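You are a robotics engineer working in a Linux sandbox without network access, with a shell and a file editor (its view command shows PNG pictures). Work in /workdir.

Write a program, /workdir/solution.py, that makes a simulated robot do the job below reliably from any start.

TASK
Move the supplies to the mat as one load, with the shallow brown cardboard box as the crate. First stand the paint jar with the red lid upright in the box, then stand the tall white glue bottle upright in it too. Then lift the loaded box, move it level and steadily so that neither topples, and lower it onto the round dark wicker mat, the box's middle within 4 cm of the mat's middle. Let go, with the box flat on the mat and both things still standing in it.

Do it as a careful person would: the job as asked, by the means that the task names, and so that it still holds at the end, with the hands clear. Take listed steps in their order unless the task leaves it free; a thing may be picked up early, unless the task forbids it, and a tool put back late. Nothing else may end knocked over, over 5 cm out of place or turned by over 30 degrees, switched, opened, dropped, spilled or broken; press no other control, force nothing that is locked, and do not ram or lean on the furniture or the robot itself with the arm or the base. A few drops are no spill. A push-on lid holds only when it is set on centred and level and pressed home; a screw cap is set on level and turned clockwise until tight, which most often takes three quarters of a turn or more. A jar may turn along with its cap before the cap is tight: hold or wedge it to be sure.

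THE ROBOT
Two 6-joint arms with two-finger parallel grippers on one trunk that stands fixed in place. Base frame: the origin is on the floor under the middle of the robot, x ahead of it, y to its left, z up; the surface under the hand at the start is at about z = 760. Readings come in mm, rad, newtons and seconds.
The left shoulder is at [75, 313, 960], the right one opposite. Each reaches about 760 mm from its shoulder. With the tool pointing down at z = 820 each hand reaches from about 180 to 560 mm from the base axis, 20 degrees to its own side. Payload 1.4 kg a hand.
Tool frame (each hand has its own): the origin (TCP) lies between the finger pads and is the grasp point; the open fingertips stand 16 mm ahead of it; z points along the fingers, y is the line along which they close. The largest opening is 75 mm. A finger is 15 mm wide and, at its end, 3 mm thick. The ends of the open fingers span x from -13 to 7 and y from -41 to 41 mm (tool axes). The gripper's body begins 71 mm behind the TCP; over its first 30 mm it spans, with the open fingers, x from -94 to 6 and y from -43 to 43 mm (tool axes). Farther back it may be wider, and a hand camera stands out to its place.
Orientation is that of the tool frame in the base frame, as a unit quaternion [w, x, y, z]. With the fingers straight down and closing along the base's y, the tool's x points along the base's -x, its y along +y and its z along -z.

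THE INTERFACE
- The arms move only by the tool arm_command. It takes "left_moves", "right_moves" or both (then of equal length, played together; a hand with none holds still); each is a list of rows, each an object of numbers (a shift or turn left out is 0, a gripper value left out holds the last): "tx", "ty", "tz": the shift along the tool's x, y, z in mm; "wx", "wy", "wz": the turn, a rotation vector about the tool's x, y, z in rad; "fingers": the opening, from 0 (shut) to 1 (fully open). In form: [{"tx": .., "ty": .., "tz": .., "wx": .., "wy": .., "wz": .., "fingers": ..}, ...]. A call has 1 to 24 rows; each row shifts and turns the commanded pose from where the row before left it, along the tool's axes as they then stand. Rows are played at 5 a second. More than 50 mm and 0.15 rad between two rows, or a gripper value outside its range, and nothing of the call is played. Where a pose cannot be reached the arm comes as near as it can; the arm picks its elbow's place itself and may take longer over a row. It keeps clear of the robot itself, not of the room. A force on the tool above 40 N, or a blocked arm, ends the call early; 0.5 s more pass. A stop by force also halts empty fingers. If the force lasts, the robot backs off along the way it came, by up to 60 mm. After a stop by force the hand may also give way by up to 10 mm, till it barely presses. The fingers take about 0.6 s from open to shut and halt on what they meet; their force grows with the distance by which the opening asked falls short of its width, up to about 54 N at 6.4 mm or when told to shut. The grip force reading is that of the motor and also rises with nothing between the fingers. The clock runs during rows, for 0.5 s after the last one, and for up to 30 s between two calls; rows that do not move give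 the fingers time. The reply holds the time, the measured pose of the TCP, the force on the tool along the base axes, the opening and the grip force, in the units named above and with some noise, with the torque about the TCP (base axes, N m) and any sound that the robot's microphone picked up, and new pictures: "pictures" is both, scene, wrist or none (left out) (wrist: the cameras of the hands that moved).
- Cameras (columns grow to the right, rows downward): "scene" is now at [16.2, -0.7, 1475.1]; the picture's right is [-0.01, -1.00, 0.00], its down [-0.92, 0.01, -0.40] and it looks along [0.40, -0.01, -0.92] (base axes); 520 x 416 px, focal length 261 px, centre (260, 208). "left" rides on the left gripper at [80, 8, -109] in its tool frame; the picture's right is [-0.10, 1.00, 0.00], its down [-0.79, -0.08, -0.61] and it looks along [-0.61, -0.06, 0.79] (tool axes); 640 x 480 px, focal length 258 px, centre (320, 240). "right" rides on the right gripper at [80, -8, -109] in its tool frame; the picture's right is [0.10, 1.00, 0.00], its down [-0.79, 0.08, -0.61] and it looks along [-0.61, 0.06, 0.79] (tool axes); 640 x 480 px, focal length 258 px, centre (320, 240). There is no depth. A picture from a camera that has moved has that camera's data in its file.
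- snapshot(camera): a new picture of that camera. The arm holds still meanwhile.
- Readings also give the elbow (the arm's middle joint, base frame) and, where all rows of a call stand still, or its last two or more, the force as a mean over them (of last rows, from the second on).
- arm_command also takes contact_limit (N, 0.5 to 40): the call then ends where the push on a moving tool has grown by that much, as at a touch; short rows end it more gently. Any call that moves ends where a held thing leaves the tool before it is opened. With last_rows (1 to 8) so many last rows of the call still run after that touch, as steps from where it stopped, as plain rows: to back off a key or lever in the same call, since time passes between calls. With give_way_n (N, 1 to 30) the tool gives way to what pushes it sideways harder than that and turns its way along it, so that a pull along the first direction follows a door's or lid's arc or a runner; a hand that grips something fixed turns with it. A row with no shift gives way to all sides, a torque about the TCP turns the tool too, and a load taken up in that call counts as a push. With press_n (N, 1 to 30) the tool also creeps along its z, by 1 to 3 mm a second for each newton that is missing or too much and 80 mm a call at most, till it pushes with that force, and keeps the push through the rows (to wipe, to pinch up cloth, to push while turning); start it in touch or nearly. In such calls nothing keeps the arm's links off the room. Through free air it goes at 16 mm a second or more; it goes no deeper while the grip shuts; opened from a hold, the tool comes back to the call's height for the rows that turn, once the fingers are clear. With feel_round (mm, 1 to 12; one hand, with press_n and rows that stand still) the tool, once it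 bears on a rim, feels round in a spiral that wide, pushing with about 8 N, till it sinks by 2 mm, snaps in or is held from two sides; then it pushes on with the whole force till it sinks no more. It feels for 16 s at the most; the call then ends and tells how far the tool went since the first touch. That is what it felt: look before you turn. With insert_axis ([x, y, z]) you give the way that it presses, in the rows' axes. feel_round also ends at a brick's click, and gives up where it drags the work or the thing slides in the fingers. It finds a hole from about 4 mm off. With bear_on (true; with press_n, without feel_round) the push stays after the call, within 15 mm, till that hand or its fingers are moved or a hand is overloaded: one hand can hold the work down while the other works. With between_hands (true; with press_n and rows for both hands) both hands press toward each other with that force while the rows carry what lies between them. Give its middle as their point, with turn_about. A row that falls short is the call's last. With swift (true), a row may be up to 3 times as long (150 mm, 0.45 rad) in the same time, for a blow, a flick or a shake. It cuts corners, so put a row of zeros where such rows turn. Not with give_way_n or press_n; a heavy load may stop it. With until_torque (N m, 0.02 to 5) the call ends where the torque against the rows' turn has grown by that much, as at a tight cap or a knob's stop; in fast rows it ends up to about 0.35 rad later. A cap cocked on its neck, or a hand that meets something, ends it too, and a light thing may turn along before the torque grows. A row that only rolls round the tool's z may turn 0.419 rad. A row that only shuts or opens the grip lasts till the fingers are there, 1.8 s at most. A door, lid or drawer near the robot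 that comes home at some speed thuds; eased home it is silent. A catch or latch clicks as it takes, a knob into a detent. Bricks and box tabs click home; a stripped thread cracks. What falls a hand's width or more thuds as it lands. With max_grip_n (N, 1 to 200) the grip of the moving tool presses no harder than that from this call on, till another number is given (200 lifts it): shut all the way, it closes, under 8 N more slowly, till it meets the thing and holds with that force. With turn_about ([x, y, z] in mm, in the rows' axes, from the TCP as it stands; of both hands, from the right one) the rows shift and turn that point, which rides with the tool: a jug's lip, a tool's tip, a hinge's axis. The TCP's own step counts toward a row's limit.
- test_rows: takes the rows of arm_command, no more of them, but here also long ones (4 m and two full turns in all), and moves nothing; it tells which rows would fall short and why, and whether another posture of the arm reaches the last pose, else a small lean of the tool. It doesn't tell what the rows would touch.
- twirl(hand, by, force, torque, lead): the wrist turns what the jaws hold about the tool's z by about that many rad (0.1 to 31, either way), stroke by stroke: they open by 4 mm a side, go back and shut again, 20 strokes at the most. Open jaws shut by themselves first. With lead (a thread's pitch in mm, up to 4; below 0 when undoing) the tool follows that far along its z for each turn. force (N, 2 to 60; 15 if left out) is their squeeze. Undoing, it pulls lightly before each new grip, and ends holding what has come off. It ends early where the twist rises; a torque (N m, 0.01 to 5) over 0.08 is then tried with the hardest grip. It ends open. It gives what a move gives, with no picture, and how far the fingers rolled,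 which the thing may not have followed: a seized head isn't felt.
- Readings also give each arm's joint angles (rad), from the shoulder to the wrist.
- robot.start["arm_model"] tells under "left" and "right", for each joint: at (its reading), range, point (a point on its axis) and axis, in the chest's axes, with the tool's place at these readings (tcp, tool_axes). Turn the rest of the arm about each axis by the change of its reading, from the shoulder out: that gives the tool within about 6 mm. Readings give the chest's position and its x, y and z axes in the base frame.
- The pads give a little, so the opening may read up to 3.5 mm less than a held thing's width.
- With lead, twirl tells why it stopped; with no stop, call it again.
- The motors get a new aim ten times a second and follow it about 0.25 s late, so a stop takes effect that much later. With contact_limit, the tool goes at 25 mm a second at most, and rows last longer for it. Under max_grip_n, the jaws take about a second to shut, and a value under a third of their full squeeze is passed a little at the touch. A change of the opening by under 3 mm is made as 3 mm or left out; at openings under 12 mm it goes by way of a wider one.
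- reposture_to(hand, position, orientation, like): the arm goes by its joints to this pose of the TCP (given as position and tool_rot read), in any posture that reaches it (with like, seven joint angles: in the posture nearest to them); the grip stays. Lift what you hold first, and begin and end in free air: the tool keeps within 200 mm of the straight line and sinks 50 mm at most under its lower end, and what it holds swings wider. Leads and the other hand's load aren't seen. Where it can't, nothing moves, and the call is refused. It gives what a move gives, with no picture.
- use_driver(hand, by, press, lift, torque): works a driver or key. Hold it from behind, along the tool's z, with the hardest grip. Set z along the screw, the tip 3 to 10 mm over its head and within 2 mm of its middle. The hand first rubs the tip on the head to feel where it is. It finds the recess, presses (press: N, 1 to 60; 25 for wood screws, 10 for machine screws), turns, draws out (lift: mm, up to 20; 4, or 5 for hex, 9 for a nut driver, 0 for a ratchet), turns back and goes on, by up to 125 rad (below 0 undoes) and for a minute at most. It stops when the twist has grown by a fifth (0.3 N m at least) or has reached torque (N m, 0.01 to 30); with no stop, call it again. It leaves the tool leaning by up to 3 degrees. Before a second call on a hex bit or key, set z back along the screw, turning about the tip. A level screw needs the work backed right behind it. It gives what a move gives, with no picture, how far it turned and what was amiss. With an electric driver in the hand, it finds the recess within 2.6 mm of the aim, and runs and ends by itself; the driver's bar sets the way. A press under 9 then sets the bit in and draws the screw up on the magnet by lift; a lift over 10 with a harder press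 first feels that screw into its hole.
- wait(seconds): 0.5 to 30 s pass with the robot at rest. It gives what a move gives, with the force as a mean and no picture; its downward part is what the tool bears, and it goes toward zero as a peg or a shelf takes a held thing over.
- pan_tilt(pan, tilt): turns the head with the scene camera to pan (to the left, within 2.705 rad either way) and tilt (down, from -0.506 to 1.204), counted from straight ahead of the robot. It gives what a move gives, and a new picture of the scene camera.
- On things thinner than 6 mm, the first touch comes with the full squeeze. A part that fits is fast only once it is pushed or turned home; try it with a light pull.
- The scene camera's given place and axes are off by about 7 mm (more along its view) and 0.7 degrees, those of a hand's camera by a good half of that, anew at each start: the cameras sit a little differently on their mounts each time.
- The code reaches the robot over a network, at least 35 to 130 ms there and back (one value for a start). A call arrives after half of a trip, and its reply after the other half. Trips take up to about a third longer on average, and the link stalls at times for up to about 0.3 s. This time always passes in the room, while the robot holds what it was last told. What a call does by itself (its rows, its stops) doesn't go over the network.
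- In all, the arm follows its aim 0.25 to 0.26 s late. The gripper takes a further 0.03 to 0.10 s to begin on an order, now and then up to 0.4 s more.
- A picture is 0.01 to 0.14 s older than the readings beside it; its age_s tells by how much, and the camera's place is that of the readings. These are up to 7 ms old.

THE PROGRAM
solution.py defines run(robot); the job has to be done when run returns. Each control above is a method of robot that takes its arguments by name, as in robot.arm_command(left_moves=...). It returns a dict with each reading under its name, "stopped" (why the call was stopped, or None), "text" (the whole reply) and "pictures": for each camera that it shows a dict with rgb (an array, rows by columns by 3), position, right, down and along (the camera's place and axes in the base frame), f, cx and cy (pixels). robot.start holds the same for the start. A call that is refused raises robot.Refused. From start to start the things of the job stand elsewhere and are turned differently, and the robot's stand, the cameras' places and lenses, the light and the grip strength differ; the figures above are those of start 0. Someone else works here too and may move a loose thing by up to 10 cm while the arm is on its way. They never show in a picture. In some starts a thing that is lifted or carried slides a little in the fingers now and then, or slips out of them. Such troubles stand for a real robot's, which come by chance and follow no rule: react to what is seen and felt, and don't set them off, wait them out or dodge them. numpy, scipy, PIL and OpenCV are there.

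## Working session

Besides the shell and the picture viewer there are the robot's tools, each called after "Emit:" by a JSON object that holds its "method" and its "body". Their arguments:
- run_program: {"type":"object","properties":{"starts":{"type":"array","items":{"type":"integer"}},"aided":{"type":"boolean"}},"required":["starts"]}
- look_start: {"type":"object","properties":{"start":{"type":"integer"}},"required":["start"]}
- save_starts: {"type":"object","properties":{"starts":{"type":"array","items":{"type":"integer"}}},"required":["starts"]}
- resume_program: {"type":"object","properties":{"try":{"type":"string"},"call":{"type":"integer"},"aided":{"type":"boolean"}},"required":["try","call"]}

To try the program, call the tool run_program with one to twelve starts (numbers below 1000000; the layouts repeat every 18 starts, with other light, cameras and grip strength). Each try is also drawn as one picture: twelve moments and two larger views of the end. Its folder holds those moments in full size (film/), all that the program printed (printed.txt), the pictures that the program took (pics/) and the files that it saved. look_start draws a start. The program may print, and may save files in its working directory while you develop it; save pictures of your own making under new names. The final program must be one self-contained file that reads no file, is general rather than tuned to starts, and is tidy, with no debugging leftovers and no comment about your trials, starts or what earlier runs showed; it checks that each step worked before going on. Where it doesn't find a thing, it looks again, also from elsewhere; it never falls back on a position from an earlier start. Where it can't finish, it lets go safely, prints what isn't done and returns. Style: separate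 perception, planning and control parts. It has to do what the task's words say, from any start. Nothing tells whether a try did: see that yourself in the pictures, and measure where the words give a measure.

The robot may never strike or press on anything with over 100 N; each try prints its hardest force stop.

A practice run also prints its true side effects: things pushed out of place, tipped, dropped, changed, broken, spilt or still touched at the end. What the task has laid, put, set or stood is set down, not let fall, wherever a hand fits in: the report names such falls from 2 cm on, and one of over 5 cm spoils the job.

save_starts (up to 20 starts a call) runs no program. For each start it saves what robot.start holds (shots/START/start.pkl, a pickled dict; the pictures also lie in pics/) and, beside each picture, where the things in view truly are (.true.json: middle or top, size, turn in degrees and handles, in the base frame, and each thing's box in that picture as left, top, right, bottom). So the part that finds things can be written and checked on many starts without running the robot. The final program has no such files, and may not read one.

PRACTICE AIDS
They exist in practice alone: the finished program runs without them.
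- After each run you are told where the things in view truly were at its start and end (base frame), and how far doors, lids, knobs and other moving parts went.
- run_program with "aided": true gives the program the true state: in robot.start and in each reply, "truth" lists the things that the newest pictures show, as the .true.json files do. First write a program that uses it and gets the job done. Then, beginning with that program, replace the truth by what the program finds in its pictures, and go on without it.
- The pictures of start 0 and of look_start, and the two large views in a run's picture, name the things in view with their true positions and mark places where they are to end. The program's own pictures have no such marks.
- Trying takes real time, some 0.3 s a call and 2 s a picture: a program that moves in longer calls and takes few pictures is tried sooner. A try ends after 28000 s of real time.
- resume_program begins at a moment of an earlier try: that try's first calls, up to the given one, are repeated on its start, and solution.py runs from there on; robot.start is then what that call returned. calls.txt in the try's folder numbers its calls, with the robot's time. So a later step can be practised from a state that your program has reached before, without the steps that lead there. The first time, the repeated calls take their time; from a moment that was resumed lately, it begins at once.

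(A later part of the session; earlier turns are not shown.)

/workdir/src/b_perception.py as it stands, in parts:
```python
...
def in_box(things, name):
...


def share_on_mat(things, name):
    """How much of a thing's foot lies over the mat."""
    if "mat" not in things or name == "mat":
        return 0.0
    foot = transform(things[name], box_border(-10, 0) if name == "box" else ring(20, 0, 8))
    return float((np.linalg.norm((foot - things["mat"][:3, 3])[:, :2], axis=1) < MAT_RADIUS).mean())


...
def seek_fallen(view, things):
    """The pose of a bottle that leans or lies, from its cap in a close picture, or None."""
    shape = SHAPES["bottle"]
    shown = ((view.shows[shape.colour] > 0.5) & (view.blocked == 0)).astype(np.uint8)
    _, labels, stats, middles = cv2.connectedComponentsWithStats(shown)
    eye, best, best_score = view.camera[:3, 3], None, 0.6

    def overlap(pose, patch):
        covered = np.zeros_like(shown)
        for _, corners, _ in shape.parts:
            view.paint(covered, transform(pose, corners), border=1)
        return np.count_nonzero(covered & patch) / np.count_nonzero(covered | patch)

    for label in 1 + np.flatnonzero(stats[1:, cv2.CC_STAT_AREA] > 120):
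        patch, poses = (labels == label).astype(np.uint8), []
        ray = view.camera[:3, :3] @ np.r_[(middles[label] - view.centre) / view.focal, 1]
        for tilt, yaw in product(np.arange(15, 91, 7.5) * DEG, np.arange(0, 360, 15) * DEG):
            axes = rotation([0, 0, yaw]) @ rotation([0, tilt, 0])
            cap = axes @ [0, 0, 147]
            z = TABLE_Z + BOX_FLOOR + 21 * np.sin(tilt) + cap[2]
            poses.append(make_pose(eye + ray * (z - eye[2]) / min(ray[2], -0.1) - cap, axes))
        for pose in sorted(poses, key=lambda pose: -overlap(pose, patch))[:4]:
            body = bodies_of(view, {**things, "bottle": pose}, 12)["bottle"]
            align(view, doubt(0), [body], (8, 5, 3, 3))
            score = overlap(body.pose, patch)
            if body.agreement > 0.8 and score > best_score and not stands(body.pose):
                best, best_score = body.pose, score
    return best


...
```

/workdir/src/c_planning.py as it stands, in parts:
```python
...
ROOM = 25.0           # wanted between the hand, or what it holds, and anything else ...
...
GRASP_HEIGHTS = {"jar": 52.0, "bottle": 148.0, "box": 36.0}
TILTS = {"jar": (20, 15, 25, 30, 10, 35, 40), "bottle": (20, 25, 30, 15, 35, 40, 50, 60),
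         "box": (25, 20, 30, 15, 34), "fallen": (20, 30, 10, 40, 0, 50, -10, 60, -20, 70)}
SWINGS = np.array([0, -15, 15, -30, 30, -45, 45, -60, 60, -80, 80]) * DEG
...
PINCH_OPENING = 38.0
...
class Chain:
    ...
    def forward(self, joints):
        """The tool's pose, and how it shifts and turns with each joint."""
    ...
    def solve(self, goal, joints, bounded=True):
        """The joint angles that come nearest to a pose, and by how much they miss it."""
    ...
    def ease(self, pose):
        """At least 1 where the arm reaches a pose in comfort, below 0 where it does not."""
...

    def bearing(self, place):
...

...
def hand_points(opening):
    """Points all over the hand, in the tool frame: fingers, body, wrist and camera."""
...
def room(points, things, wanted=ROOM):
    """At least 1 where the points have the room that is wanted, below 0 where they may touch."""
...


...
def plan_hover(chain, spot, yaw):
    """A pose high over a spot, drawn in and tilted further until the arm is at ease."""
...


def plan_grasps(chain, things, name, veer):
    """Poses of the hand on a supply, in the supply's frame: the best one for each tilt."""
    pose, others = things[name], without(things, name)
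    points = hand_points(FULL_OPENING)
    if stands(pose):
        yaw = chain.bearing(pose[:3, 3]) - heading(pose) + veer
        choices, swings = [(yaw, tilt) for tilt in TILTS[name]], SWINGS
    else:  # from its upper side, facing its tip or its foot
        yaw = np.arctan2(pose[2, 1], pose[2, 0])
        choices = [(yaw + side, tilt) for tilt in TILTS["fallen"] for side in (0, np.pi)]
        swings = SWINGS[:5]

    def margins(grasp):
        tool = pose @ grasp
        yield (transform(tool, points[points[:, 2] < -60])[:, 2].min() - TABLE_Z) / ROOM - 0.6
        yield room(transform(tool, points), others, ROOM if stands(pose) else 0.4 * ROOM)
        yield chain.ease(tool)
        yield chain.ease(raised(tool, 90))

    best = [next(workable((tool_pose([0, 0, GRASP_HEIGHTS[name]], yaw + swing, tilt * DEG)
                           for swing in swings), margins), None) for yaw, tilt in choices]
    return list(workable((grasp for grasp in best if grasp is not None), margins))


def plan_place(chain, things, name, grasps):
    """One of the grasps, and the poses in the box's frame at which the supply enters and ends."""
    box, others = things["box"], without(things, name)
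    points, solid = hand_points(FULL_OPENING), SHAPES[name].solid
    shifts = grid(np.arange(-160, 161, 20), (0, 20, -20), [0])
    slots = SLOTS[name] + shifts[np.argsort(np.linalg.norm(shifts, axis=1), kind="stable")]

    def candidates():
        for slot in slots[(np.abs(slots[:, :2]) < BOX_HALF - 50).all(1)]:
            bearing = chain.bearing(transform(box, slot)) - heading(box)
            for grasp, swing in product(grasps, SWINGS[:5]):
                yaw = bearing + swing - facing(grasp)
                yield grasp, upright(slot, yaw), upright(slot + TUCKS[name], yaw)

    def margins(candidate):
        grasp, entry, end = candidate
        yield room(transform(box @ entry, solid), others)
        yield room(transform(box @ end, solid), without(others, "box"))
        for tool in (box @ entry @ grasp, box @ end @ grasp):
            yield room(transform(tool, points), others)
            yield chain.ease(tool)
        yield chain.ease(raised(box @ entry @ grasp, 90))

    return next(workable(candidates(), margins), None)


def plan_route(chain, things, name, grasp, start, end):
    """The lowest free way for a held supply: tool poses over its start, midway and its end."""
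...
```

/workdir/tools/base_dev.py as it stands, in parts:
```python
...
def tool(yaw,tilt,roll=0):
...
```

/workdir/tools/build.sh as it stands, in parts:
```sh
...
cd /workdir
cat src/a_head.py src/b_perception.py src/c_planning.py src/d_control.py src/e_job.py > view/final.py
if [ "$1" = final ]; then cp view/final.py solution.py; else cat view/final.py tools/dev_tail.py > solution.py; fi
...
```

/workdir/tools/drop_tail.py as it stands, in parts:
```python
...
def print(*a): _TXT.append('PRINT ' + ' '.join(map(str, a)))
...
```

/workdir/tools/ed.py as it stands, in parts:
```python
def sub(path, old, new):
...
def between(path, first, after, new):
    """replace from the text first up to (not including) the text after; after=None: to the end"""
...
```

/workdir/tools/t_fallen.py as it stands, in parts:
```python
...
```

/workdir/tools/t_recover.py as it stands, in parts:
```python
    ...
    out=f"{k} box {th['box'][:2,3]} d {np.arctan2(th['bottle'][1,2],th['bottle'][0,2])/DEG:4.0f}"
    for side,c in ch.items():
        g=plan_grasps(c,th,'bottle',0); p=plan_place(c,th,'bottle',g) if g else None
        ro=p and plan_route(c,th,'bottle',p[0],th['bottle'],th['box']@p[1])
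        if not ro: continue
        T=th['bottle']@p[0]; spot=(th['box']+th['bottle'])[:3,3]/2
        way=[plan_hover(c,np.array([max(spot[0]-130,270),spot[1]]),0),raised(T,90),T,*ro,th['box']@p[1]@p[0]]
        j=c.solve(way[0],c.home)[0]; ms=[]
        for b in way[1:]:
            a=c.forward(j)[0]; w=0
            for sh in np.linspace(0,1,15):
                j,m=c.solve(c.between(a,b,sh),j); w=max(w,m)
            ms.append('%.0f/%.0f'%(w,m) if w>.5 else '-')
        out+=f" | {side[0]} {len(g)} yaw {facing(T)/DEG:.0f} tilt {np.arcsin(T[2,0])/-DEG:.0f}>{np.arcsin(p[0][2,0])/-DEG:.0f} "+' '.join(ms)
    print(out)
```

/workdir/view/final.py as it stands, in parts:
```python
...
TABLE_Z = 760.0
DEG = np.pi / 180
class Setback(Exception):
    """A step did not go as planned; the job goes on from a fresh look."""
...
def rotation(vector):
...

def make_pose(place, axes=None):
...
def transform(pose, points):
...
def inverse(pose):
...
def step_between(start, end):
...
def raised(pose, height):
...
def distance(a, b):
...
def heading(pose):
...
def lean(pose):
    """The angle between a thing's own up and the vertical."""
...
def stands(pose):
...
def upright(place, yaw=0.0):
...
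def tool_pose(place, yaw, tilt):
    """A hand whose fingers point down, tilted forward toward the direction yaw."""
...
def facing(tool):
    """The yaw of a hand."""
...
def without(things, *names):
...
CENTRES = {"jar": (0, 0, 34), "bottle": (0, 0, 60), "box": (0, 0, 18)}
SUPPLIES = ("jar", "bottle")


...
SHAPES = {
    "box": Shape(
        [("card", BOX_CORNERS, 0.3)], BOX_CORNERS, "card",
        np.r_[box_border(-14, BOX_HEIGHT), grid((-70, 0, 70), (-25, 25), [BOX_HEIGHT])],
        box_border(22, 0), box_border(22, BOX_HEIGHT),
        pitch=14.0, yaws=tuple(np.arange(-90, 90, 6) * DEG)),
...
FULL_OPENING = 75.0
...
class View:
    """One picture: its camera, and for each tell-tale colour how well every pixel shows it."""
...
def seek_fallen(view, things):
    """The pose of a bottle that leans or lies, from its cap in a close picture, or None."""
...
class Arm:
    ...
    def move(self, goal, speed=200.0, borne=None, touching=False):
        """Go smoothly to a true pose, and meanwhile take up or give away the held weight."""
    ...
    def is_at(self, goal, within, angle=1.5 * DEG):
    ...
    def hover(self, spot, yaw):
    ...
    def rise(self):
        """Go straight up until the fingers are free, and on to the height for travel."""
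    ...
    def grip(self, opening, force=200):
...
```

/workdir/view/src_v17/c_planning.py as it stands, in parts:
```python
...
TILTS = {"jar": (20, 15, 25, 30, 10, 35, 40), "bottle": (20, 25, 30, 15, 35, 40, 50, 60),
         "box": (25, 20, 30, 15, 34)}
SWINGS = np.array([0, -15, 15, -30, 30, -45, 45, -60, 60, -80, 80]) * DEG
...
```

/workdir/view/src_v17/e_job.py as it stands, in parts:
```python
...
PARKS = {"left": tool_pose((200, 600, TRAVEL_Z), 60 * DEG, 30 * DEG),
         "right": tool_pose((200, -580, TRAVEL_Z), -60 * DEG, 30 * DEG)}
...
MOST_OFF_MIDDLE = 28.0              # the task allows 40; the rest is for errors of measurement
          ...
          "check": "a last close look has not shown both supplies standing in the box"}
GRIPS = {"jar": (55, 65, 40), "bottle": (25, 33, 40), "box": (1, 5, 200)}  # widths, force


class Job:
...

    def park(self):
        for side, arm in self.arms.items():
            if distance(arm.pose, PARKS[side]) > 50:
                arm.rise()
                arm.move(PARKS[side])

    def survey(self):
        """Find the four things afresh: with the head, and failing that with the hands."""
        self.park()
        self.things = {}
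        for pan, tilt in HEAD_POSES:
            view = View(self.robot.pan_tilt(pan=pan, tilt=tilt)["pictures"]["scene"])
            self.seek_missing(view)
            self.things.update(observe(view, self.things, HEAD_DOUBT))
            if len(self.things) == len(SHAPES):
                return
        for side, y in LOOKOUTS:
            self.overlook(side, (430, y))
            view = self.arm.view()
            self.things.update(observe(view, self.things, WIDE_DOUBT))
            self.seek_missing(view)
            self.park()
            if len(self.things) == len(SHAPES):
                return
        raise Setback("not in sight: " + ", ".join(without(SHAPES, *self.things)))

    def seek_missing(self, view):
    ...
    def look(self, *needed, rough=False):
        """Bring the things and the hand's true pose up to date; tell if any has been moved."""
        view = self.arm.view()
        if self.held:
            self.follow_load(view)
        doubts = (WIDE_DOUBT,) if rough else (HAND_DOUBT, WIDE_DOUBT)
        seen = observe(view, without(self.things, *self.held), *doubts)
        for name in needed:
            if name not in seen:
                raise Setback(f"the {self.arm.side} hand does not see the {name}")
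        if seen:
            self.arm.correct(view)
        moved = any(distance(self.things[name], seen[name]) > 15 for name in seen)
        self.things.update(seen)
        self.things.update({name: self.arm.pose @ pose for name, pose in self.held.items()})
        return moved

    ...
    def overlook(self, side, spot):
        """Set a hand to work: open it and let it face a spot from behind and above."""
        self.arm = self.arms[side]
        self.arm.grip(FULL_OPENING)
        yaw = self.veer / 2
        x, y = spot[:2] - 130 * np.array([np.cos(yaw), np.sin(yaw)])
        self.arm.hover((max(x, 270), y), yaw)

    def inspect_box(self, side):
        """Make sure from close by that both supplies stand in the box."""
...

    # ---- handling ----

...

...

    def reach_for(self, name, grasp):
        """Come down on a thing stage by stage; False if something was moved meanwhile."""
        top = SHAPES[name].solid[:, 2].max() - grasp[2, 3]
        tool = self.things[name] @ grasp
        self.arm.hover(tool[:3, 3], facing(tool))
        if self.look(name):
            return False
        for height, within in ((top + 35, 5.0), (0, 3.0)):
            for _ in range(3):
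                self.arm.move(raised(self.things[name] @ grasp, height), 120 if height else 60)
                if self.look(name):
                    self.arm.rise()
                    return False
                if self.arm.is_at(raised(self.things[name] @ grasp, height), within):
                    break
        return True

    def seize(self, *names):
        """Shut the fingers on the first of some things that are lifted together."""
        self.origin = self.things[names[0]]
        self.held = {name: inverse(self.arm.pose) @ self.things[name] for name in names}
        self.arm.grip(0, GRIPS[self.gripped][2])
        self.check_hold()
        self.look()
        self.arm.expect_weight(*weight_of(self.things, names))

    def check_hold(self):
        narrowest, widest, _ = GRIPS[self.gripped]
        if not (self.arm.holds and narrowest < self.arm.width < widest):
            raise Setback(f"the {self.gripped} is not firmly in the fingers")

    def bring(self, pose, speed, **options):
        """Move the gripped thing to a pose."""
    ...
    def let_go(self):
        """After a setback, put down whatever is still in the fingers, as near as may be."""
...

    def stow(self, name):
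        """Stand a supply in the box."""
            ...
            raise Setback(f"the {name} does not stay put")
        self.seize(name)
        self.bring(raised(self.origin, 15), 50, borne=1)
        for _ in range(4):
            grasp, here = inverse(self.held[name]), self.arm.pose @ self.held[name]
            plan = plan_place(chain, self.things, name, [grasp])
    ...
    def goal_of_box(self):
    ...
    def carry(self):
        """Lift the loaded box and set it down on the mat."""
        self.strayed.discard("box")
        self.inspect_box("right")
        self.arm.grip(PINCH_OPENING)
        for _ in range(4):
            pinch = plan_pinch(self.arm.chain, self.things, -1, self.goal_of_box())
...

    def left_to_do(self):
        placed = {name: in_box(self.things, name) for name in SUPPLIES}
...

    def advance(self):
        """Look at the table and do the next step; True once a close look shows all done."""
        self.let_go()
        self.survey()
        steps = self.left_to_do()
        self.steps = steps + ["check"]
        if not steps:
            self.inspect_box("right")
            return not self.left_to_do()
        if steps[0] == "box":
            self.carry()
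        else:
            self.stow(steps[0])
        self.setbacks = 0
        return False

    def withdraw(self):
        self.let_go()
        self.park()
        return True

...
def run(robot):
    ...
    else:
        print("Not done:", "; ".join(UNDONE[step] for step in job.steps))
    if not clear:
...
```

```bash
cd /workdir; python - <<'E'
import sys; sys.path.insert(0,'tools')
from ed import *
sub('b_perception.py','''def share_on_mat(''','''def has_moved(name, old, new):
    mark = SHAPES[name].inside.mean(0)
    return bool(np.linalg.norm(transform(new, mark) - transform(old, mark)) > 15
                or np.linalg.norm(step_between(old, new)[3:]) > 10 * DEG)


def share_on_mat(''')
sub('e_job.py','''        moved = any(distance(self.things[name], seen[name]) > 15 for name in seen)
''','''        moved = any(has_moved(name, self.things[name], seen[name]) for name in seen)
''')
sub('e_job.py','''    def park(self):
        for side, arm in self.arms.items():
            if distance(arm.pose, PARKS[side]) > 50:
''','''    def park(self, but=None):
        for side, arm in without(self.arms, but).items():
            if distance(arm.pose, PARKS[side]) > 50:
''')
sub('e_job.py','''            self.seek_missing(view)
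            self.park()
''','''            self.seek_missing(view)
''')
sub('e_job.py','''        self.arm = self.arms[side]
        self.arm.grip(FULL_OPENING)
''','''        self.park(but=side)
        self.arm = self.arms[side]
        self.arm.grip(FULL_OPENING)
''')
between('e_job.py','    def inspect_box(','    # ---- handling ----','''    def review(self):
        """Note which steps are left, as far as the things have been seen."""
        placed = {name: in_box(self.things, name) and stands(self.things[name])
                  for name in SUPPLIES}
        placed["box"] = distance(self.things["box"], self.goal_of_box()) < MOST_OFF_MIDDLE
        self.steps = [name for name in placed if name in self.strayed or not placed[name]]

''')
sub('e_job.py','''        self.arm.hover(tool[:3, 3], facing(tool))
        if self.look(name):
''','''        if stands(self.things[name]):
            self.arm.hover(tool[:3, 3], facing(tool))
        else:
            self.arm.move(raised(tool, 90))
        if self.look(name):
''')
between('e_job.py','    def stow(self, name):','        self.seize(name)','''    def choose_grasp(self, name):
        """The side whose hand can best bring a supply to the box, and its grasp."""
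        grasps = {arm: plan_grasps(arm.chain, self.things, name, self.veer)
                  for arm in self.arms.values()}
        for arm in sorted(grasps, key=lambda arm: (len(grasps[arm]) < 3, arm is not self.arm)):
            plan = plan_place(arm.chain, self.things, name, grasps[arm])
            if plan is not None:
                return arm.side, plan[0]
        raise Setback(f"no way to bring the {name} to the box")

    def stow(self, name):
        """Stand a supply in the box."""
        self.strayed.discard(name)
        side, ready = "left" if self.things[name][1, 3] > -100 else "right", None
        for _ in range(7):
            if side != ready:
                self.overlook(side, (self.things["box"] + self.things[name])[:3, 3] / 2)
                self.look("box", rough=True)
                ready = side
            side, grasp = self.choose_grasp(name)
            if side == ready and self.reach_for(name, grasp):
                break
        else:
            raise Setback(f"the {name} does not stay put")
''')
sub('e_job.py','''        self.bring(raised(self.origin, 15), 50, borne=1)
''','''        self.bring(raised(self.origin, 15), 50, borne=1)
        chain = self.arm.chain
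''')
sub('e_job.py','''        self.inspect_box("right")
        self.arm.grip(PINCH_OPENING)
''','''        self.arm.grip(PINCH_OPENING)
''')
between('e_job.py','    def left_to_do(self):','    def withdraw(self):','''    def advance(self):
        """Look at the table and do the next step; True once a close look shows all done."""
        self.let_go()
        self.survey()
        self.review()
        if self.steps in ([], ["box"]):
            self.overlook("right", self.things["bottle"][:3, 3])
            self.look("box", *SUPPLIES, rough=True)
            self.review()
        if not self.steps:
            return True
        if self.steps[0] == "box":
            self.carry()
        else:
            self.stow(self.steps[0])
        self.setbacks = 0
        return False

''')
sub('e_job.py','''UNDONE[step] for step in job.steps))''','''UNDONE[step] for step in job.steps + ["check"]))''')
E
tools/build.sh; grep -n "pan_tilt" runs/023_start408/calls.txt | head -6 | cut -c1-120;  for d in 022_start16 022_start2 022_start7 022_start9; do echo $d; grep pan_tilt runs/$d/calls.txt | tail -n 30 | cut -c1-12 | tr '\n' ' '; echo; done
```

```text
1295 view/final.py
4:4 11.9 s pan_tilt
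24:24 48.6 s pan_tilt
51:51 102.7 s pan_tilt
81:81 159.2 s pan_tilt
109:109 211.6 s pan_tilt
116:116 229.1 s pan_tilt
022_start16
5 13.3 s pan 31 60.2 s pa 58 117.9 s p 86 168.3 s p 113 217.0 s  118 232.2 s  123 246.4 s  128 261.6 s  133 276.4 s  138 290.8 s  143 305.9 s  148 321.0 s  153 335.3 s  159 351.2 s  
022_start2
5 13.4 s pan 32 61.8 s pa 60 113.7 s p 87 162.1 s p 
022_start7
5 13.3 s pan 32 63.9 s pa 51 97.8 s pa 79 152.2 s p 102 195.6 s  127 243.8 s  
022_start9
3 9.8 s pan_ 30 60.9 s pa 49 94.1 s pa 68 127.2 s p 96 179.0 s p 122 225.8 s  147 272.2 s  
```

Emit:
{"method": "resume_program", "body": {"try": "023_start408", "call": 108, "aided": true}}

```text
start 408: the program ran to its end; ended at 393 s after 87 calls; force stops 0; side effects: none; picture: runs/024_start408/film.png
truly, at the start (base frame, mm): barn red paint jar middle [412.0, 358.0, 794.0], turned -51.0 degrees; gift box top [490.0, 110.0, 764.0], turned 0.0 degrees; glue bottle middle [463.0, 456.0, 847.0], turned -144.0 degrees; gift box middle [490.0, 110.0, 790.0], turned 0.0 degrees; wicker mat middle [540.0, -200.0, 764.0], turned -90.0 degrees
truly, at the end (base frame, mm): barn red paint jar middle [598.0, -205.0, 806.0], turned -119.0 degrees; gift box top [542.0, -200.0, 772.0], turned -2.0 degrees; glue bottle middle [461.0, -164.0, 859.0], turned 85.0 degrees; gift box middle [542.0, -200.0, 798.0], turned -2.0 degrees; wicker mat middle [540.0, -200.0, 764.0], turned -90.0 degrees
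truly, parts that move: loaded glue stick slides from 0 (shut) to 126 (open) mm: 0 at the start, 0 to 0 on the way, 0 at the end; glue gun trigger turns from 0 (shut) to 17 (open) degrees: -0 at the start, -0 to -0 on the way, -0 at the end
Setback: the right hand does not see the bottle
Done: the box is on the mat, and the jar and the bottle stand in it.
```

```bash
cd /workdir; grep -v bias runs/024_start408/trace.txt | cut -c1-215 | sed -n '1,58p' | sed 's/  */ /g'
```

```text
 1 see mat 61/61 [ 2. -11. 0.]; box 49/50 [-2. -6. 0.] lean [0.1 1.6]; jar 14/14 [-1. -3. 1.]; bottle 6/10 [-43. 37. 39.]
 2 214.1 r grip (75.0,) w 75.1/0 jar [556. 44.] y-122 t3 z767 | bottle [423. 90.] y-180 t71 z768 | box [504. 49.] y-1 t3 z760
 3 219.6 r hover to [ 221. 28. 1015.] err [-0. -0.6 -0.1] [-0.2 0.1 -0.5] w 75.1/0 b0 
 4 see** mat 107/120 [ 1. -9. 0.]; box 101/112 [-1. -7. 0.] lean [0.5 3.1]; jar 22/22 [-0. -4. 1.] FIRST {'mat': (106, 119), 'box': (79, 83), 'jar': (22, 22), 'bottle': (0, 15)}
PRINT Setback: the right hand does not see the bottle
 6 227.1 r park to [ 200. -580. 1015.] err [-1.8 1. 0.8] [-0.1 -0.1 -0. ] w 75.1/0 b0 
 7 see mat 60/61 [ 2. -12. 0.]; box 49/50 [-2. -6. 0.] lean [0.1 1.6]; jar 14/14 [-1. -3. 1.]; bottle 6/10 [-43. 36. 39.]
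 8 230.5 r grip (75.0,) w 75.1/0 jar [556. 44.] y-122 t3 z767 | bottle [423. 90.] y-180 t71 z768 | box [504. 49.] y-1 t3 z760
 10 237.0 r hover to [ 251. 63. 1015.] err [-0.4 -0.8 0.6] [ 0. -0. -0.4] w 75.1/0 b0 
 11 see** mat 103/118 [ 1. -7. 0.]; box 98/101 [-1. -8. 2.] lean [0.5 3. ]; jar 24/24 [ 1. -4. 1.]; bottle 20/20 [17. 2. -9.] lean [-0.3 54.9] FIRST {'mat': (101, 117), 'box': (82, 83), 'jar': (24, 24), 'b
 13 244.4 r park to [ 200. -580. 1015.] err [-1. 0.6 -0.3] [ 0.1 -0.1 0.1] w 75.1/0 b0 
 14 245.6 l grip (75.0,) w 74.5/0 jar [556. 44.] y-122 t3 z767 | bottle [423. 90.] y-180 t71 z768 | box [504. 49.] y-1 t3 z760
 15 250.9 l hover to [ 310. 32. 1015.] err [0.9 0.8 0.2] [-0. 0.1 0.2] w 74.5/0 b0 
 16 see mat 120/120 [ 1. -7. 0.]; box 117/122 [-1. -7. 1.] lean [0.5 3.2]; jar 25/26 [ 1. -4. 1.]; bottle 24/24 [15. 1. -9.] lean [-1.1 54.8]
 17 256.8 l reach_for to [436. 149. 917.] err [-0.3 -0.9 -0.9] [ 0.4 0.3 -0. ] w 74.5/0 b0 
 18 see mat 25/25 [ 1. -4. 0.]; box 151/162 [ 4. -8. -1.] lean [0.2 2.7]; jar 44/44 [ 3. -3. 1.]; bottle 23/29 [ 6. -4. -2.] lean [-3.3 53.2]
 19 260.2 l reach_for to [426. 142. 928.] err [ 0.8 -0. 0.1] [-0.3 -0.1 0.1] w 74.5/0 b0 
 20 see box 131/132 [ 3. -6. 1.] lean [0.5 2.7]; jar 59/59 [ 5. -4. 1.]; bottle 42/47 [ 6. -4. -1.] lean [-1.3 53.1]
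 21 262.5 l reach_for to [427. 142. 902.] err [ 0.3 -0.7 0.7] [-0.1 0.3 -0.2] w 74.5/0 b0 
 22 see box 139/142 [ 4. -6. 2.] lean [0.9 2.2]; jar 61/61 [ 5. -3. 1.]; bottle 44/55 [ 6. -4. -1.] lean [-0.6 53. ]
 23 265.9 l reach_for to [428. 142. 840.] err [-2.1 -0.3 -1.2] [0.1 0.1 0.1] w 74.5/0 b0 
 24 see box 153/159 [ 4. -6. 2.] lean [0.9 0.7]; jar 77/79 [ 4. -4. 1.]; bottle 61/61 [ 6. -4. 1.] lean [-0.4 52.6]
 25 268.2 l reach_for to [429. 141. 843.] err [-1.6 0.8 -1.9] [-0.2 0.3 -0.3] w 74.5/0 b0 
 26 see box 152/158 [ 5. -5. 2.] lean [0.9 0.2]; jar 78/79 [ 4. -3. 1.]; bottle 59/60 [ 6. -4. 1.] lean [-0.2 52.4]
 27 271.8 l grip (0, 40) w 28.4/34 jar [556. 44.] y-122 t3 z767 | bottle [423. 90.] y-179 t71 z768 | box [504. 49.] y-1 t3 z760
 slide [-0.2 1.9 -0. ] [ 0.2 0.9 -0. ]
 28 see box 157/161 [ 4. -5. 2.] lean [ 0.9 -0.1]; jar 78/79 [ 5. -4. 1.]
 held [ 6. -4. 3.] lean [-0. 52.8]
 29 274.5 l bring to [429. 141. 858.] err [ 3.1 -2.3 1.9] [-1.3 -0.3 0.2] w 28.4/34 b1 bottle [431. 92.] y-175 t63 z767
 30 276.4 l bring to [432. 139. 926.] err [-2.1 1. -2.7] [0.3 0.4 0.1] w 28.4/34 b1 bottle [439. 108.] y-165 t41 z787
 slide [-0.6 -0.8 -1.4] [-0.4 -0. 0.1]
 31 see box 122/125 [ 3. -4. 3.] lean [1. 0.2]; jar 43/43 [ 5. -3. 1.]
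 held [ -9. -25. 30.] lean [ 0. 52.8]
 32 282.6 l bring to [478. 82. 970.] err [-3.7 0.3 -0.9] [-0.1 1. 0.7] w 28.4/34 b1 bottle [485. 65.] y143 t32 z813
 slide [-0. 0. -0.1] [-0.3 -0.2 0.1]
 33 see mat 37/38 [ 1. -3. 0.]; box 66/67 [ 4. -6. 3.] lean [ 0.5 -0.5]
 held [-28. -17. 17.] lean [15.4 31.7]
 34 288.9 l bring to [ 434. 70. 1016.] err [ 3.5 -0.6 2.1] [ 0.3 -1. -0.1] w 28.4/34 b1 bottle [457. 68.] y85 t28 z856
 slide [0.6 0.3 0.7] [-0.2 0.2 0. ]
 35 see mat 60/60 [-3. -3. 0.]; box 31/32 [ 4. -8. 6.] lean [1. 1.7]; jar 6/8 [ 5. -2. 1.]
 held [-20. 6. 8.] lean [-0.3 -0.9]
 36 292.7 l bring to [433. 68. 933.] err [1. 0. 3.] [ 0.3 -0.5 0. ] w 28.4/34 b1 bottle [451. 63.] y85 t27 z774
 37 295.7 l bring to [398. 102. 932.] err [ 0.5 -1.1 -1.1] [-0. -0.1 -0.1] w 28.4/34 b1 bottle [406. 97.] y86 t17 z766
 38 297.7 l bring to [398. 102. 920.] err [ 3. -1.9 5.8] [-1. -1.2 -0.3] w 28.4/34 b0 bottle [407. 97.] y86 t14 z762
 39 299.1 l touch_down to [401. 100. 920.] err [ 3.5 -2.3 6.2] [-0.6 -1.1 -0.2] w 28.4/34 b0 bottle [410. 96.] y85 t12 z762
 41 301.7 l grip (75.0,) w 75.1/0 jar [560. 44.] y-118 t3 z767 | bottle [423. 87.] y85 t3 z765 | box [504. 49.] y-1 t3 z760
 42 303.7 l rise to [405. 97. 988.] err [ 0.2 0. -3.2] [ 0.1 0.2 -0. ] w 75.1/0 b0 
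 43 306.6 l hover to [ 406. 97. 1015.] err [ 0.6 -0.1 1.8] [-0.3 -0.2 0.2] w 75.1/0 b0 
 44 311.6 l park to [ 200. 600. 1015.] err [-0.1 -1.9 0.3] [-0. -0.3 -0.1] w 75.1/0 b0 
 45 see mat 62/62 [ 2. -11. 0.]; box 55/58 [-1. -6. 0.] lean [-0.1 1.9]; jar 13/13 [-0. -3. 1.]; bottle 9/9 [-3. -1. 3.]
 46 314.8 r grip (75.0,) w 75.1/0 jar [560. 44.] y-118 t3 z767 | bottle [423. 87.] y85 t3 z765 | box [504. 49.] y-1 t3 z760
 48 321.3 r hover to [ 254. 26. 1015.] err [-0.6 0.7 -0.3] [ 0.1 -0.2 -0.1] w 75.1/0 b0 
 49 see mat 115/122 [ 1. -8. 0.]; box 101/101 [-1. -7. 0.] lean [0.4 3.1]; jar 23/23 [-0. -3. 1.]; bottle 22/25 [-2. -2. 3.]
 50 323.6 r grip (38.0,) w 38.0/0 jar [560. 44.] y-118 t3 z767 | bottle [423. 87.] y85 t3 z765 | box [504. 49.] y-1 t3 z760
 51 326.3 r hover to [ 447. -61. 1015.] err [ 0.4 -1. 0.7] [ 0.1 -0.5 0.2] w 38.0/0 b0 
 52 see mat 91/91 [ 2. -4. 0.]; box 100/104 [-0. -8. 1.] lean [0.1 2.8]; jar 37/37 [ 1. -5. 1.]; bottle 50/51 [-1. -6. 3.]
 53 330.0 r reach_for to [481. -42. 865.] err [-1. -0.8 -0.5] [-0.4 0.5 -0. ] w 38.0/0 b0 
 54 see mat 72/73 [ 1. -2. 0.]; box 108/121 [-0. -8. 1.] lean [-0.1 2.4]; jar 36/37 [ 0. -4. 1.]
```

View /workdir/runs/024_start408/film.png

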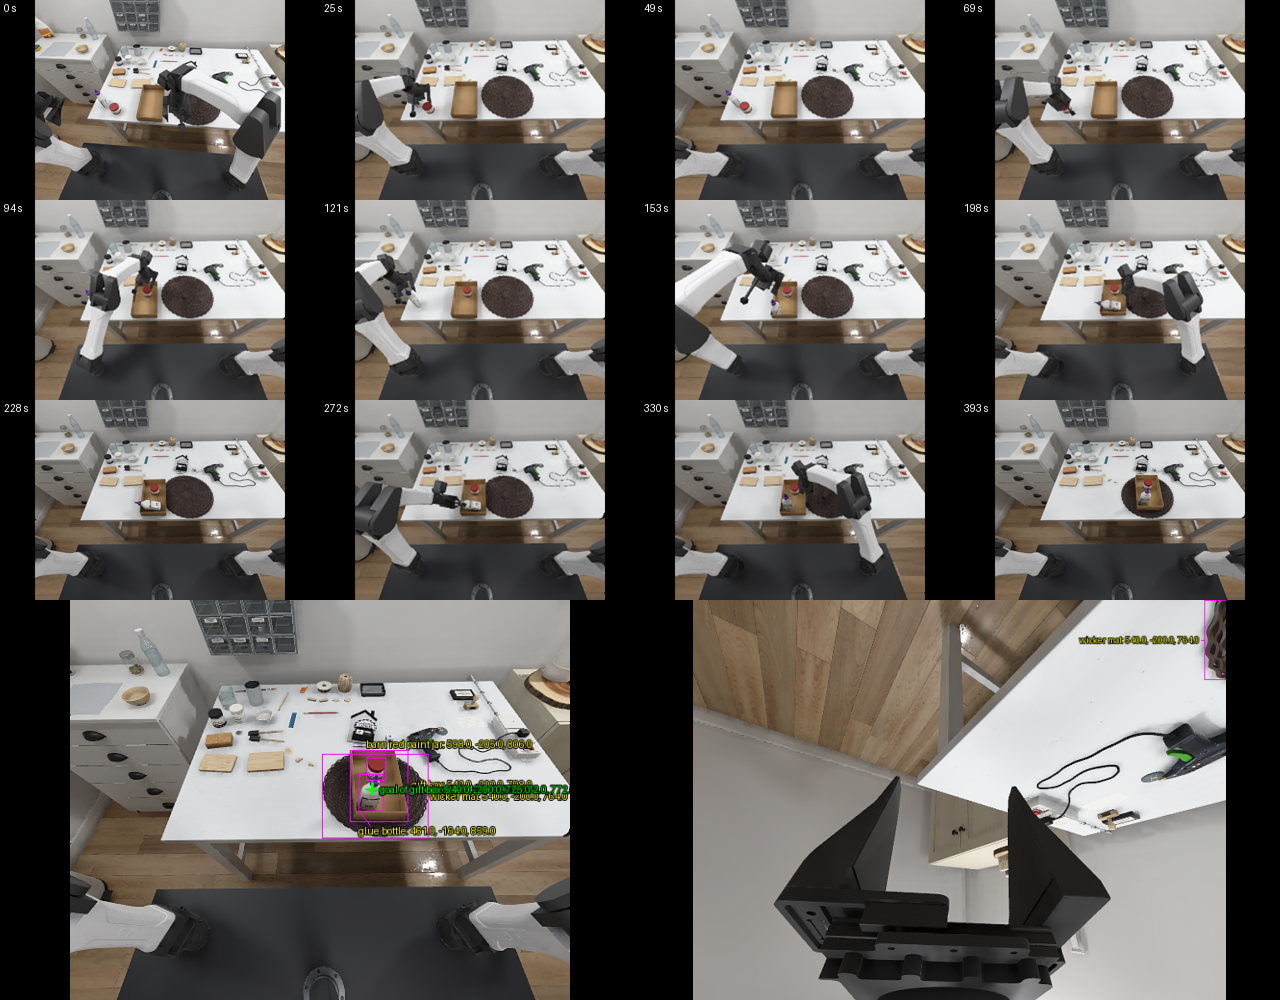

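```bash
cd /workdir; python tools/show.py 024_start408 28 31 35 4
```

```text
(no output)
```

View /workdir/view/a.png

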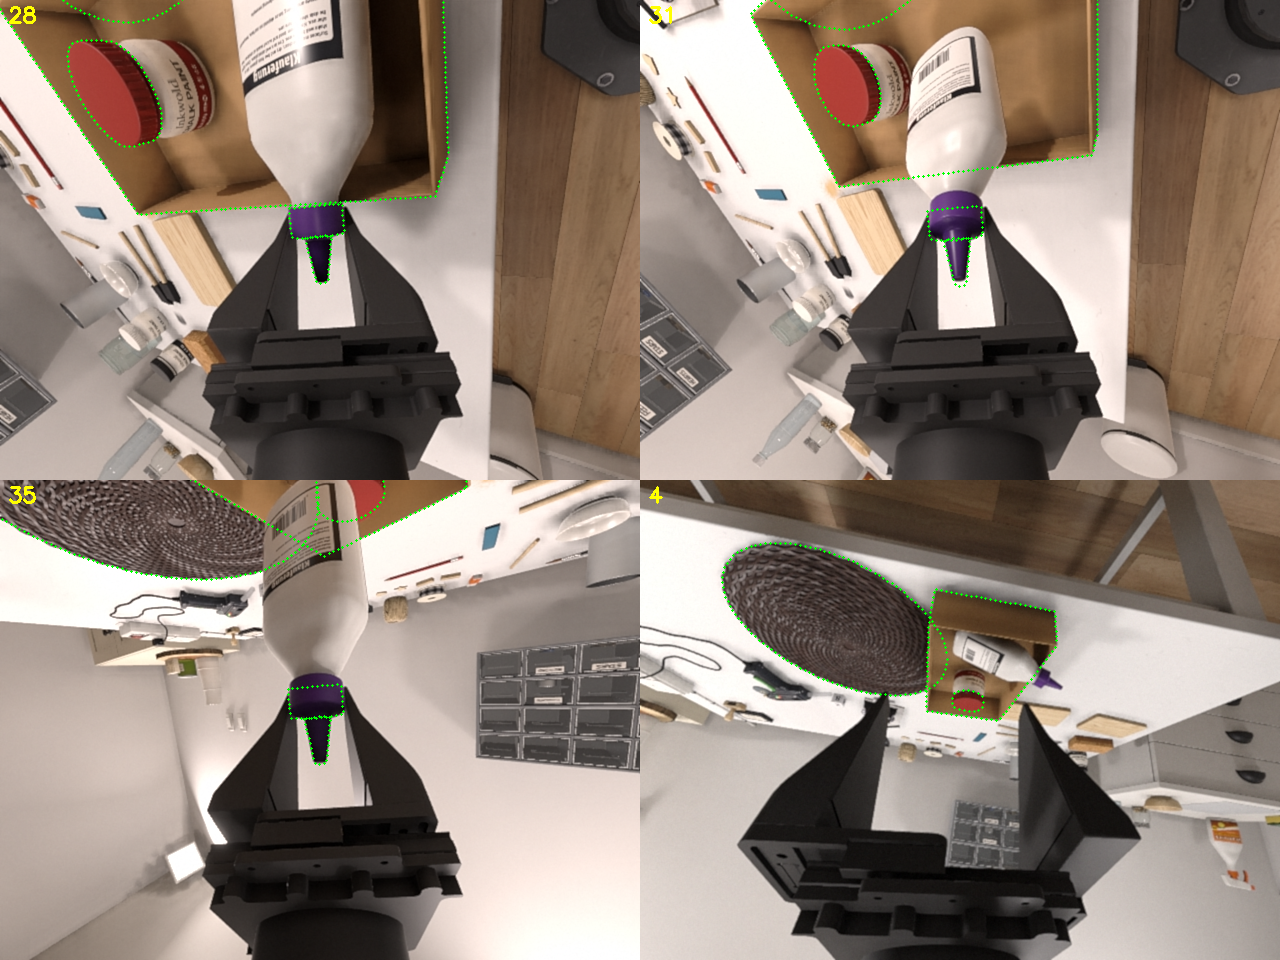

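```bash
cd /workdir; python - <<'E'
import sys; sys.path.insert(0,'tools')
from ed import *
between('c_planning.py','def plan_grasps(','def plan_place(','''def anchor(things, name):
    """The frame for grasps: a thing's own, or that of a fallen one if it hung from the fingers."""
    pose, spot = things[name], np.array([0, 0, GRASP_HEIGHTS[name]])
    if stands(pose):
        return pose
    return upright(transform(pose, spot) - spot, np.arctan2(pose[1, 2], pose[0, 2]))


def plan_raising(things, name):
    """Anchors along the arc on which a fallen supply is swung up about its foot."""
    angles = np.linspace(lean(things[name]), 8 * DEG, 4)
    arc = GRASP_HEIGHTS[name] * np.c_[np.sin(angles), np.zeros(4), np.cos(angles)]
    return [anchor(things, name) @ make_pose(point - arc[0]) for point in arc[1:]]


def plan_grasps(chain, things, name, veer):
    """Poses of the hand on a supply, from its anchor: the best one for each tilt."""
    points, others = hand_points(FULL_OPENING), without(things, name)
    frame = anchor(things, name)
    spot = transform(frame, [0, 0, GRASP_HEIGHTS[name]])
    if stands(things[name]):
        yaws, wanted, lifted = chain.bearing(spot) + veer + SWINGS, ROOM, raised(frame, 90)
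    else:
        yaws, wanted = heading(frame) + np.array([0, np.pi]), 0.4 * ROOM
        lifted = raised(plan_raising(things, name)[-1], 70)

    def margins(tool):
        yield room(transform(tool, points), others, wanted)
        yield (transform(tool, points[points[:, 2] < -60])[:, 2].min() - TABLE_Z) / ROOM - 0.6
        yield chain.ease(tool)
        yield chain.ease(lifted @ inverse(frame) @ tool)

    best = [next(workable((tool_pose(spot, yaw, tilt * DEG) for yaw in yaws), margins), None)
            for tilt in TILTS[name]]
    return [inverse(frame) @ tool
            for tool in workable((tool for tool in best if tool is not None), margins)]


''')
sub('c_planning.py','''         "box": (25, 20, 30, 15, 34), "fallen": (20, 30, 10, 40, 0, 50, -10, 60, -20, 70)}''','''         "box": (25, 20, 30, 15, 34)}''')
between('e_job.py','    def reach_for(','    def seize(','''    def reach_for(self, name, grasp):
        """Come down on a thing stage by stage; False if something was moved meanwhile."""
        def tool(height=0):
            return raised(anchor(self.things, name) @ grasp, height)

        self.arm.hover(tool()[:3, 3], facing(tool()))
        if self.look(name):
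            return False
        top = SHAPES[name].solid[:, 2].max() - grasp[2, 3]
        for height, within in ((top + 35, 5.0), (0, 3.0)):
            for _ in range(3):
                self.arm.move(tool(height), 120 if height else 60)
                if self.look(name):
                    self.arm.rise()
                    return False
                if self.arm.is_at(tool(height), within):
                    break
        return True

    def swing_up(self, name):
        """Raise a fallen supply with loose fingers, between which it swings till it hangs."""
        arc = plan_raising(self.things, name)
        self.origin = arc[-1]
        self.held = {name: inverse(self.arm.pose) @ anchor(self.things, name)}
        self.arm.grip(0, LOOSE_GRIP)
        for frame in arc:
            self.arm.move(frame @ inverse(self.held[name]), 50, touching=True)
        self.things[name] = self.arm.pose @ self.held[name]

''')
sub('e_job.py','''        self.seize(name)
        self.bring(raised(self.origin, 15)''','''        if not stands(self.things[name]):
            self.swing_up(name)
        self.seize(name)
        self.bring(raised(self.origin, 15)''')
sub('e_job.py','''# widths, force
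''','''# widths, force
LOOSE_GRIP = 10
''')
s=open('tools/t_recover.py').read()
a=s.index("    for side,c in ch.items():")
s=s[:a]+'''    for side,c in ch.items():
        g=plan_grasps(c,th,'bottle',0); p=plan_place(c,th,'bottle',g) if g else None
        arc=plan_raising(th,'bottle')
        ro=p and plan_route(c,th,'bottle',p[0],arc[-1],th['box']@p[1])
        if not ro: continue
        T=anchor(th,'bottle')@p[0]; spot=(th['box']+th['bottle'])[:3,3]/2
        way=[plan_hover(c,np.array([max(spot[0]-130,270),spot[1]]),0),plan_hover(c,T[:3,3],facing(T)),T,*[a@p[0] for a in arc],*ro,th['box']@p[1]@p[0]]
        j=c.solve(way[0],c.home)[0]; ms=[]
        for b in way[1:]:
            a=c.forward(j)[0]; w=0
            for sh in np.linspace(0,1,15):
                j,m=c.solve(c.between(a,b,sh),j); w=max(w,m)
            ms.append('[%.0f/%.0f]'%(w,m) if w>.5 else '-')
        out+=f" | {side[0]} {len(g)} yaw {facing(T)/DEG:.0f} tilt {np.arcsin(T[2,0])/-DEG:.0f} "+''.join(ms)
    print(out)
'''
open('tools/t_recover.py','w').write(s)
E
tools/build.sh; python tools/t_recover.py left right near lean | awk 'NR%10<9' | sed 's/  */ /g'
```

```text
1321 view/final.py
left box [403. -74.] d 67 | l 2 yaw -113 tilt 50 --------- | r 1 yaw 67 tilt 60 ---------
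left box [ 432. -171.] d 94 | l 2 yaw -86 tilt 50 --------- | r 1 yaw 94 tilt 35 ---------
left box [ 481. -143.] d 65 | r 7 yaw 65 tilt 20 ---------
left box [ 476. -116.] d 74 | l 1 yaw -106 tilt 60 --------- | r 7 yaw 74 tilt 20 ---------
left box [511. -71.] d 66 | r 4 yaw 66 tilt 20 ---------
left box [ 522. -191.] d 96
left box [ 474. -153.] d 98 | l 2 yaw -82 tilt 50 --------- | r 1 yaw 98 tilt 35 ---------
left box [ 447. 18.] d 101 | l 7 yaw -79 tilt 20 --------- | r 5 yaw 101 tilt 30 ---------
left box [ 456. 10.] d 95 | l 6 yaw -85 tilt 25 --------- | r 6 yaw 95 tilt 25 ---------
right box [501. -60.] d -81 | l 3 yaw -81 tilt 35 --------- | r 1 yaw 99 tilt 60 ---------
right box [ 479. -134.] d -102 | l 2 yaw -102 tilt 50 --------- | r 7 yaw 78 tilt 20 ---------
right box [ 498. 63.] d -90 | l 5 yaw -90 tilt 30 --------- | r 3 yaw 90 tilt 40 ---------
right box [443. -6.] d -93 | l 7 yaw -93 tilt 20 --------- | r 7 yaw 87 tilt 20 ---------
right box [ 379. 34.] d -79 | l 2 yaw -79 tilt 40 ---------
right box [458. -3.] d -109 | l 2 yaw -109 tilt 40 --------- | r 6 yaw 71 tilt 20 ---------
right box [ 538. -236.] d -88
right box [ 540. -248.] d -63 | r 1 yaw -63 tilt 60 ---------
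right box [ 476. -110.] d -64 | l 1 yaw -64 tilt 50 ---------
near box [ 488. -240.] d 161 | l 1 yaw -19 tilt 60 --------- | r 8 yaw -19 tilt 20 ---------
near box [ 488. -187.] d 166 | l 2 yaw -14 tilt 50 --------- | r 7 yaw -14 tilt 20 ---------
near box [ 464. -139.] d 169 | l 4 yaw -11 tilt 35 --------- | r 7 yaw -11 tilt 20 ---------
near box [453. -23.] d -178 | l 6 yaw 2 tilt 25 --------- | r 6 yaw 2 tilt 25 ---------
near box [ 527. -117.] d -175 | r 7 yaw 5 tilt 20 ---------
near box [ 402. 27.] d 179 | l 8 yaw -1 tilt 20 --------- | r 5 yaw -1 tilt 30 ---------
near box [ 482. -251.] d 163 | r 8 yaw -17 tilt 20 ---------
near box [ 538. -239.] d -178 | r 7 yaw 2 tilt 20 ---------
near box [ 418. -162.] d -168 | r 6 yaw 12 tilt 20 ---------
lean box [ 481. -144.] d 108 | l 6 yaw -72 tilt 35 --------- | r 1 yaw 108 tilt 40 ---------
lean box [508. -55.] d 94 | l 6 yaw -86 tilt 25 --------- | r 5 yaw 94 tilt 30 ---------
lean box [414. -16.] d 95 | l 8 yaw -85 tilt 20 --------- | r 7 yaw 95 tilt 20 ---------
lean box [392. -3.] d 87 | l 8 yaw -93 tilt 20 --------- | r 7 yaw 87 tilt 20 ---------
lean box [ 390. 7.] d 73 | l 8 yaw -107 tilt 20 --------- | r 7 yaw 73 tilt 20 ---------
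lean box [ 473. -142.] d 98 | l 6 yaw -82 tilt 35 --------- | r 7 yaw 98 tilt 20 ---------
lean box [ 364. 91.] d 71 | l 1 yaw -109 tilt 25 --------- | r 6 yaw 71 tilt 25 ---------
lean box [459. -8.] d 90 | l 7 yaw -90 tilt 20 --------- | r 6 yaw 90 tilt 25 ---------
lean box [ 483. -208.] d 90 | l 2 yaw -90 tilt 50 --------- | r 6 yaw 90 tilt 25 ---------
```

```bash
cd /workdir; python - <<'E'
import sys; sys.path.insert(0,'tools')
from ed import *
between('c_planning.py','def anchor(','def plan_grasps(','''def anchor(pose):
    """The frame for grasps: a thing's own; for a fallen bottle, as if it hung by its cap."""
    if stands(pose):
        return pose
    return upright(transform(pose, CAP_MIDDLE) - CAP_MIDDLE, np.arctan2(pose[1, 2], pose[0, 2]))


def plan_raising(pose):
    """Anchors along the arc on which a fallen bottle is swung up about its foot."""
    arc = [rotation([0, angle, 0]) @ CAP_MIDDLE for angle in np.linspace(lean(pose), 8 * DEG, 4)]
    return [anchor(pose) @ make_pose(point - arc[0]) for point in arc[1:]]


''')
sub('c_planning.py','frame = anchor(things, name)','frame = anchor(things[name])')
sub('c_planning.py','''        yaws, wanted = heading(frame) + np.array([0, np.pi]), 0.4 * ROOM
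        lifted = raised(plan_raising(things, name)[-1], 70)
''','''        yaws = [heading(frame) + swing + side for swing in SWINGS[:3] for side in (0, np.pi)]
        wanted, lifted = 0.4 * ROOM, raised(plan_raising(things[name])[-1], 70)
''')
sub('a_head.py','''SUPPLIES = ("jar", "bottle")
''','''CAP_MIDDLE = np.array([0, 0, 140.0])  # of the bottle
SUPPLIES = ("jar", "bottle")
''')
sub('e_job.py','raised(anchor(self.things, name) @ grasp, height)','raised(anchor(self.things[name]) @ grasp, height)')
sub('e_job.py','plan_raising(self.things, name)','plan_raising(self.things[name])')
sub('e_job.py','@ anchor(self.things, name)}','@ anchor(self.things[name])}')
E
sed -i "s/plan_raising(th,'bottle')/plan_raising(th['bottle'])/; s/anchor(th,'bottle')/anchor(th['bottle'])/" tools/t_recover.py
tools/build.sh; python tools/t_recover.py left right near lean | grep -vc '|';  python - <<'E'
import pickle
exec(open('/workdir/view/final.py').read())
e=pickle.load(open('/workdir/runs/024_start408/log.pkl','rb'))[4]
v=View(e[2]['pictures']['right']); v.camera=e[4]['camera']; v.blocked=np.unpackbits(e[4]['gripper']).reshape(480,640)
shown=((v.shows['purple']>.5)&(v.blocked==0)).astype(np.uint8)
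print(cv2.connectedComponentsWithStats(shown)[2][1:])
_a=align
def align(view,d,bs,r):
    _a(view,d,bs,r); print(bs[0].matched,bs[0].visible,lean(bs[0].pose)/DEG)
print(seek_fallen(v,without(e[4]['bodies'],'bottle')))
E
```

```text
1320 view/final.py
0
[[394 190  27  18 237]]
14 18 80.69196015175774
10 16 88.2937553838153
14 19 80.80759100828969
14 22 74.4540084384184
None
```

```bash
cd /workdir; python - <<'E'
import sys; sys.path.insert(0,'tools')
from ed import *
sub('b_perception.py','if body.agreement > 0.8 and score','if body.found and score')
sub('b_perception.py','view.camera[:3, 3], None, 0.6\n','view.camera[:3, 3], None, 0.7\n')
E
tools/build.sh; python tools/t_fallen.py 024_start408:3 023_start408:110 022_start16:114 | sed 's/array//g' | cut -c1-150
```

```text
1320 view/final.py
024_start408 4 (([ 484.,  118.,  788.]), 'cap', ([ 497.,  169.,  789.]), 88, 76) [([423.0, 90.0, 818.0], 71)] 0.0s
024_start408 11 (([ 470.,  113.,  788.]), 'cap', ([ 483.,  164.,  789.]), 88, 76) [([423.0, 90.0, 818.0], 71)] 0.0s
024_start408 16 (([ 451.,   99.,  800.]), 'cap', ([ 452.,  150.,  810.]), 80, 90) [([423.0, 90.0, 818.0], 71)] 0.0s
024_start408 18 None [([423.0, 90.0, 818.0], 71)] 0.0s
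023_start408 113 (([ 470.,  108.,  787.]), 'cap', ([ 482.,  159.,  789.]), 88, 76) [] 0.0s
023_start408 120 (([ 450.,   93.,  800.]), 'cap', ([ 460.,  144.,  809.]), 80, 78) [] 0.0s
023_start408 127 (([ 482.,  112.,  787.]), 'cap', ([ 495.,  163.,  789.]), 89, 76) [] 0.0s
023_start408 134 (([ 468.,  108.,  788.]), 'cap', ([ 480.,  159.,  790.]), 88, 76) [] 0.0s
022_start16 116 (([ 374.,   98.,  813.]), 'cap', ([ 387.,   50.,  831.]), 71, -75) [([361.0, 92.0, 814.0], 68)] 0.0s
022_start16 121 (([ 380.,   99.,  813.]), 'cap', ([ 392.,   51.,  829.]), 71, -76) [([361.0, 92.0, 814.0], 68)] 0.0s
022_start16 126 (([ 371.,   97.,  807.]), 'cap', ([ 396.,   53.,  820.]), 75, -61) [([361.0, 92.0, 814.0], 68)] 0.0s
022_start16 131 (([ 375.,   98.,  813.]), 'cap', ([ 388.,   50.,  830.]), 71, -75) [([361.0, 92.0, 814.0], 68)] 0.0s
```

Emit:
{"method": "resume_program", "body": {"try": "023_start408", "call": 108, "aided": true}}

```text
start 408: the program ran to its end; ended at 495 s after 139 calls; force stops 0; side effects: none; picture: runs/025_start408/film.png
truly, at the start (base frame, mm): barn red paint jar middle [412.0, 358.0, 794.0], turned -51.0 degrees; gift box top [490.0, 110.0, 764.0], turned 0.0 degrees; glue bottle middle [463.0, 456.0, 847.0], turned -144.0 degrees; gift box middle [490.0, 110.0, 790.0], turned 0.0 degrees; wicker mat middle [540.0, -200.0, 764.0], turned -90.0 degrees
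truly, at the end (base frame, mm): barn red paint jar middle [595.0, -198.0, 806.0], turned -121.0 degrees; gift box top [542.0, -200.0, 772.0], turned -1.0 degrees; glue bottle middle [457.0, -155.0, 859.0], turned -114.0 degrees; gift box middle [542.0, -200.0, 798.0], turned -1.0 degrees; wicker mat middle [540.0, -200.0, 764.0], turned -90.0 degrees
truly, parts that move: loaded glue stick slides from 0 (shut) to 126 (open) mm: 0 at the start, 0 to 0 on the way, 0 at the end; glue gun trigger turns from 0 (shut) to 17 (open) degrees: -0 at the start, -0 to -0 on the way, -0 at the end
Setback: the right hand does not see the bottle
Setback: the box has slid down to the fingertips
Done: the box is on the mat, and the jar and the bottle stand in it.
```

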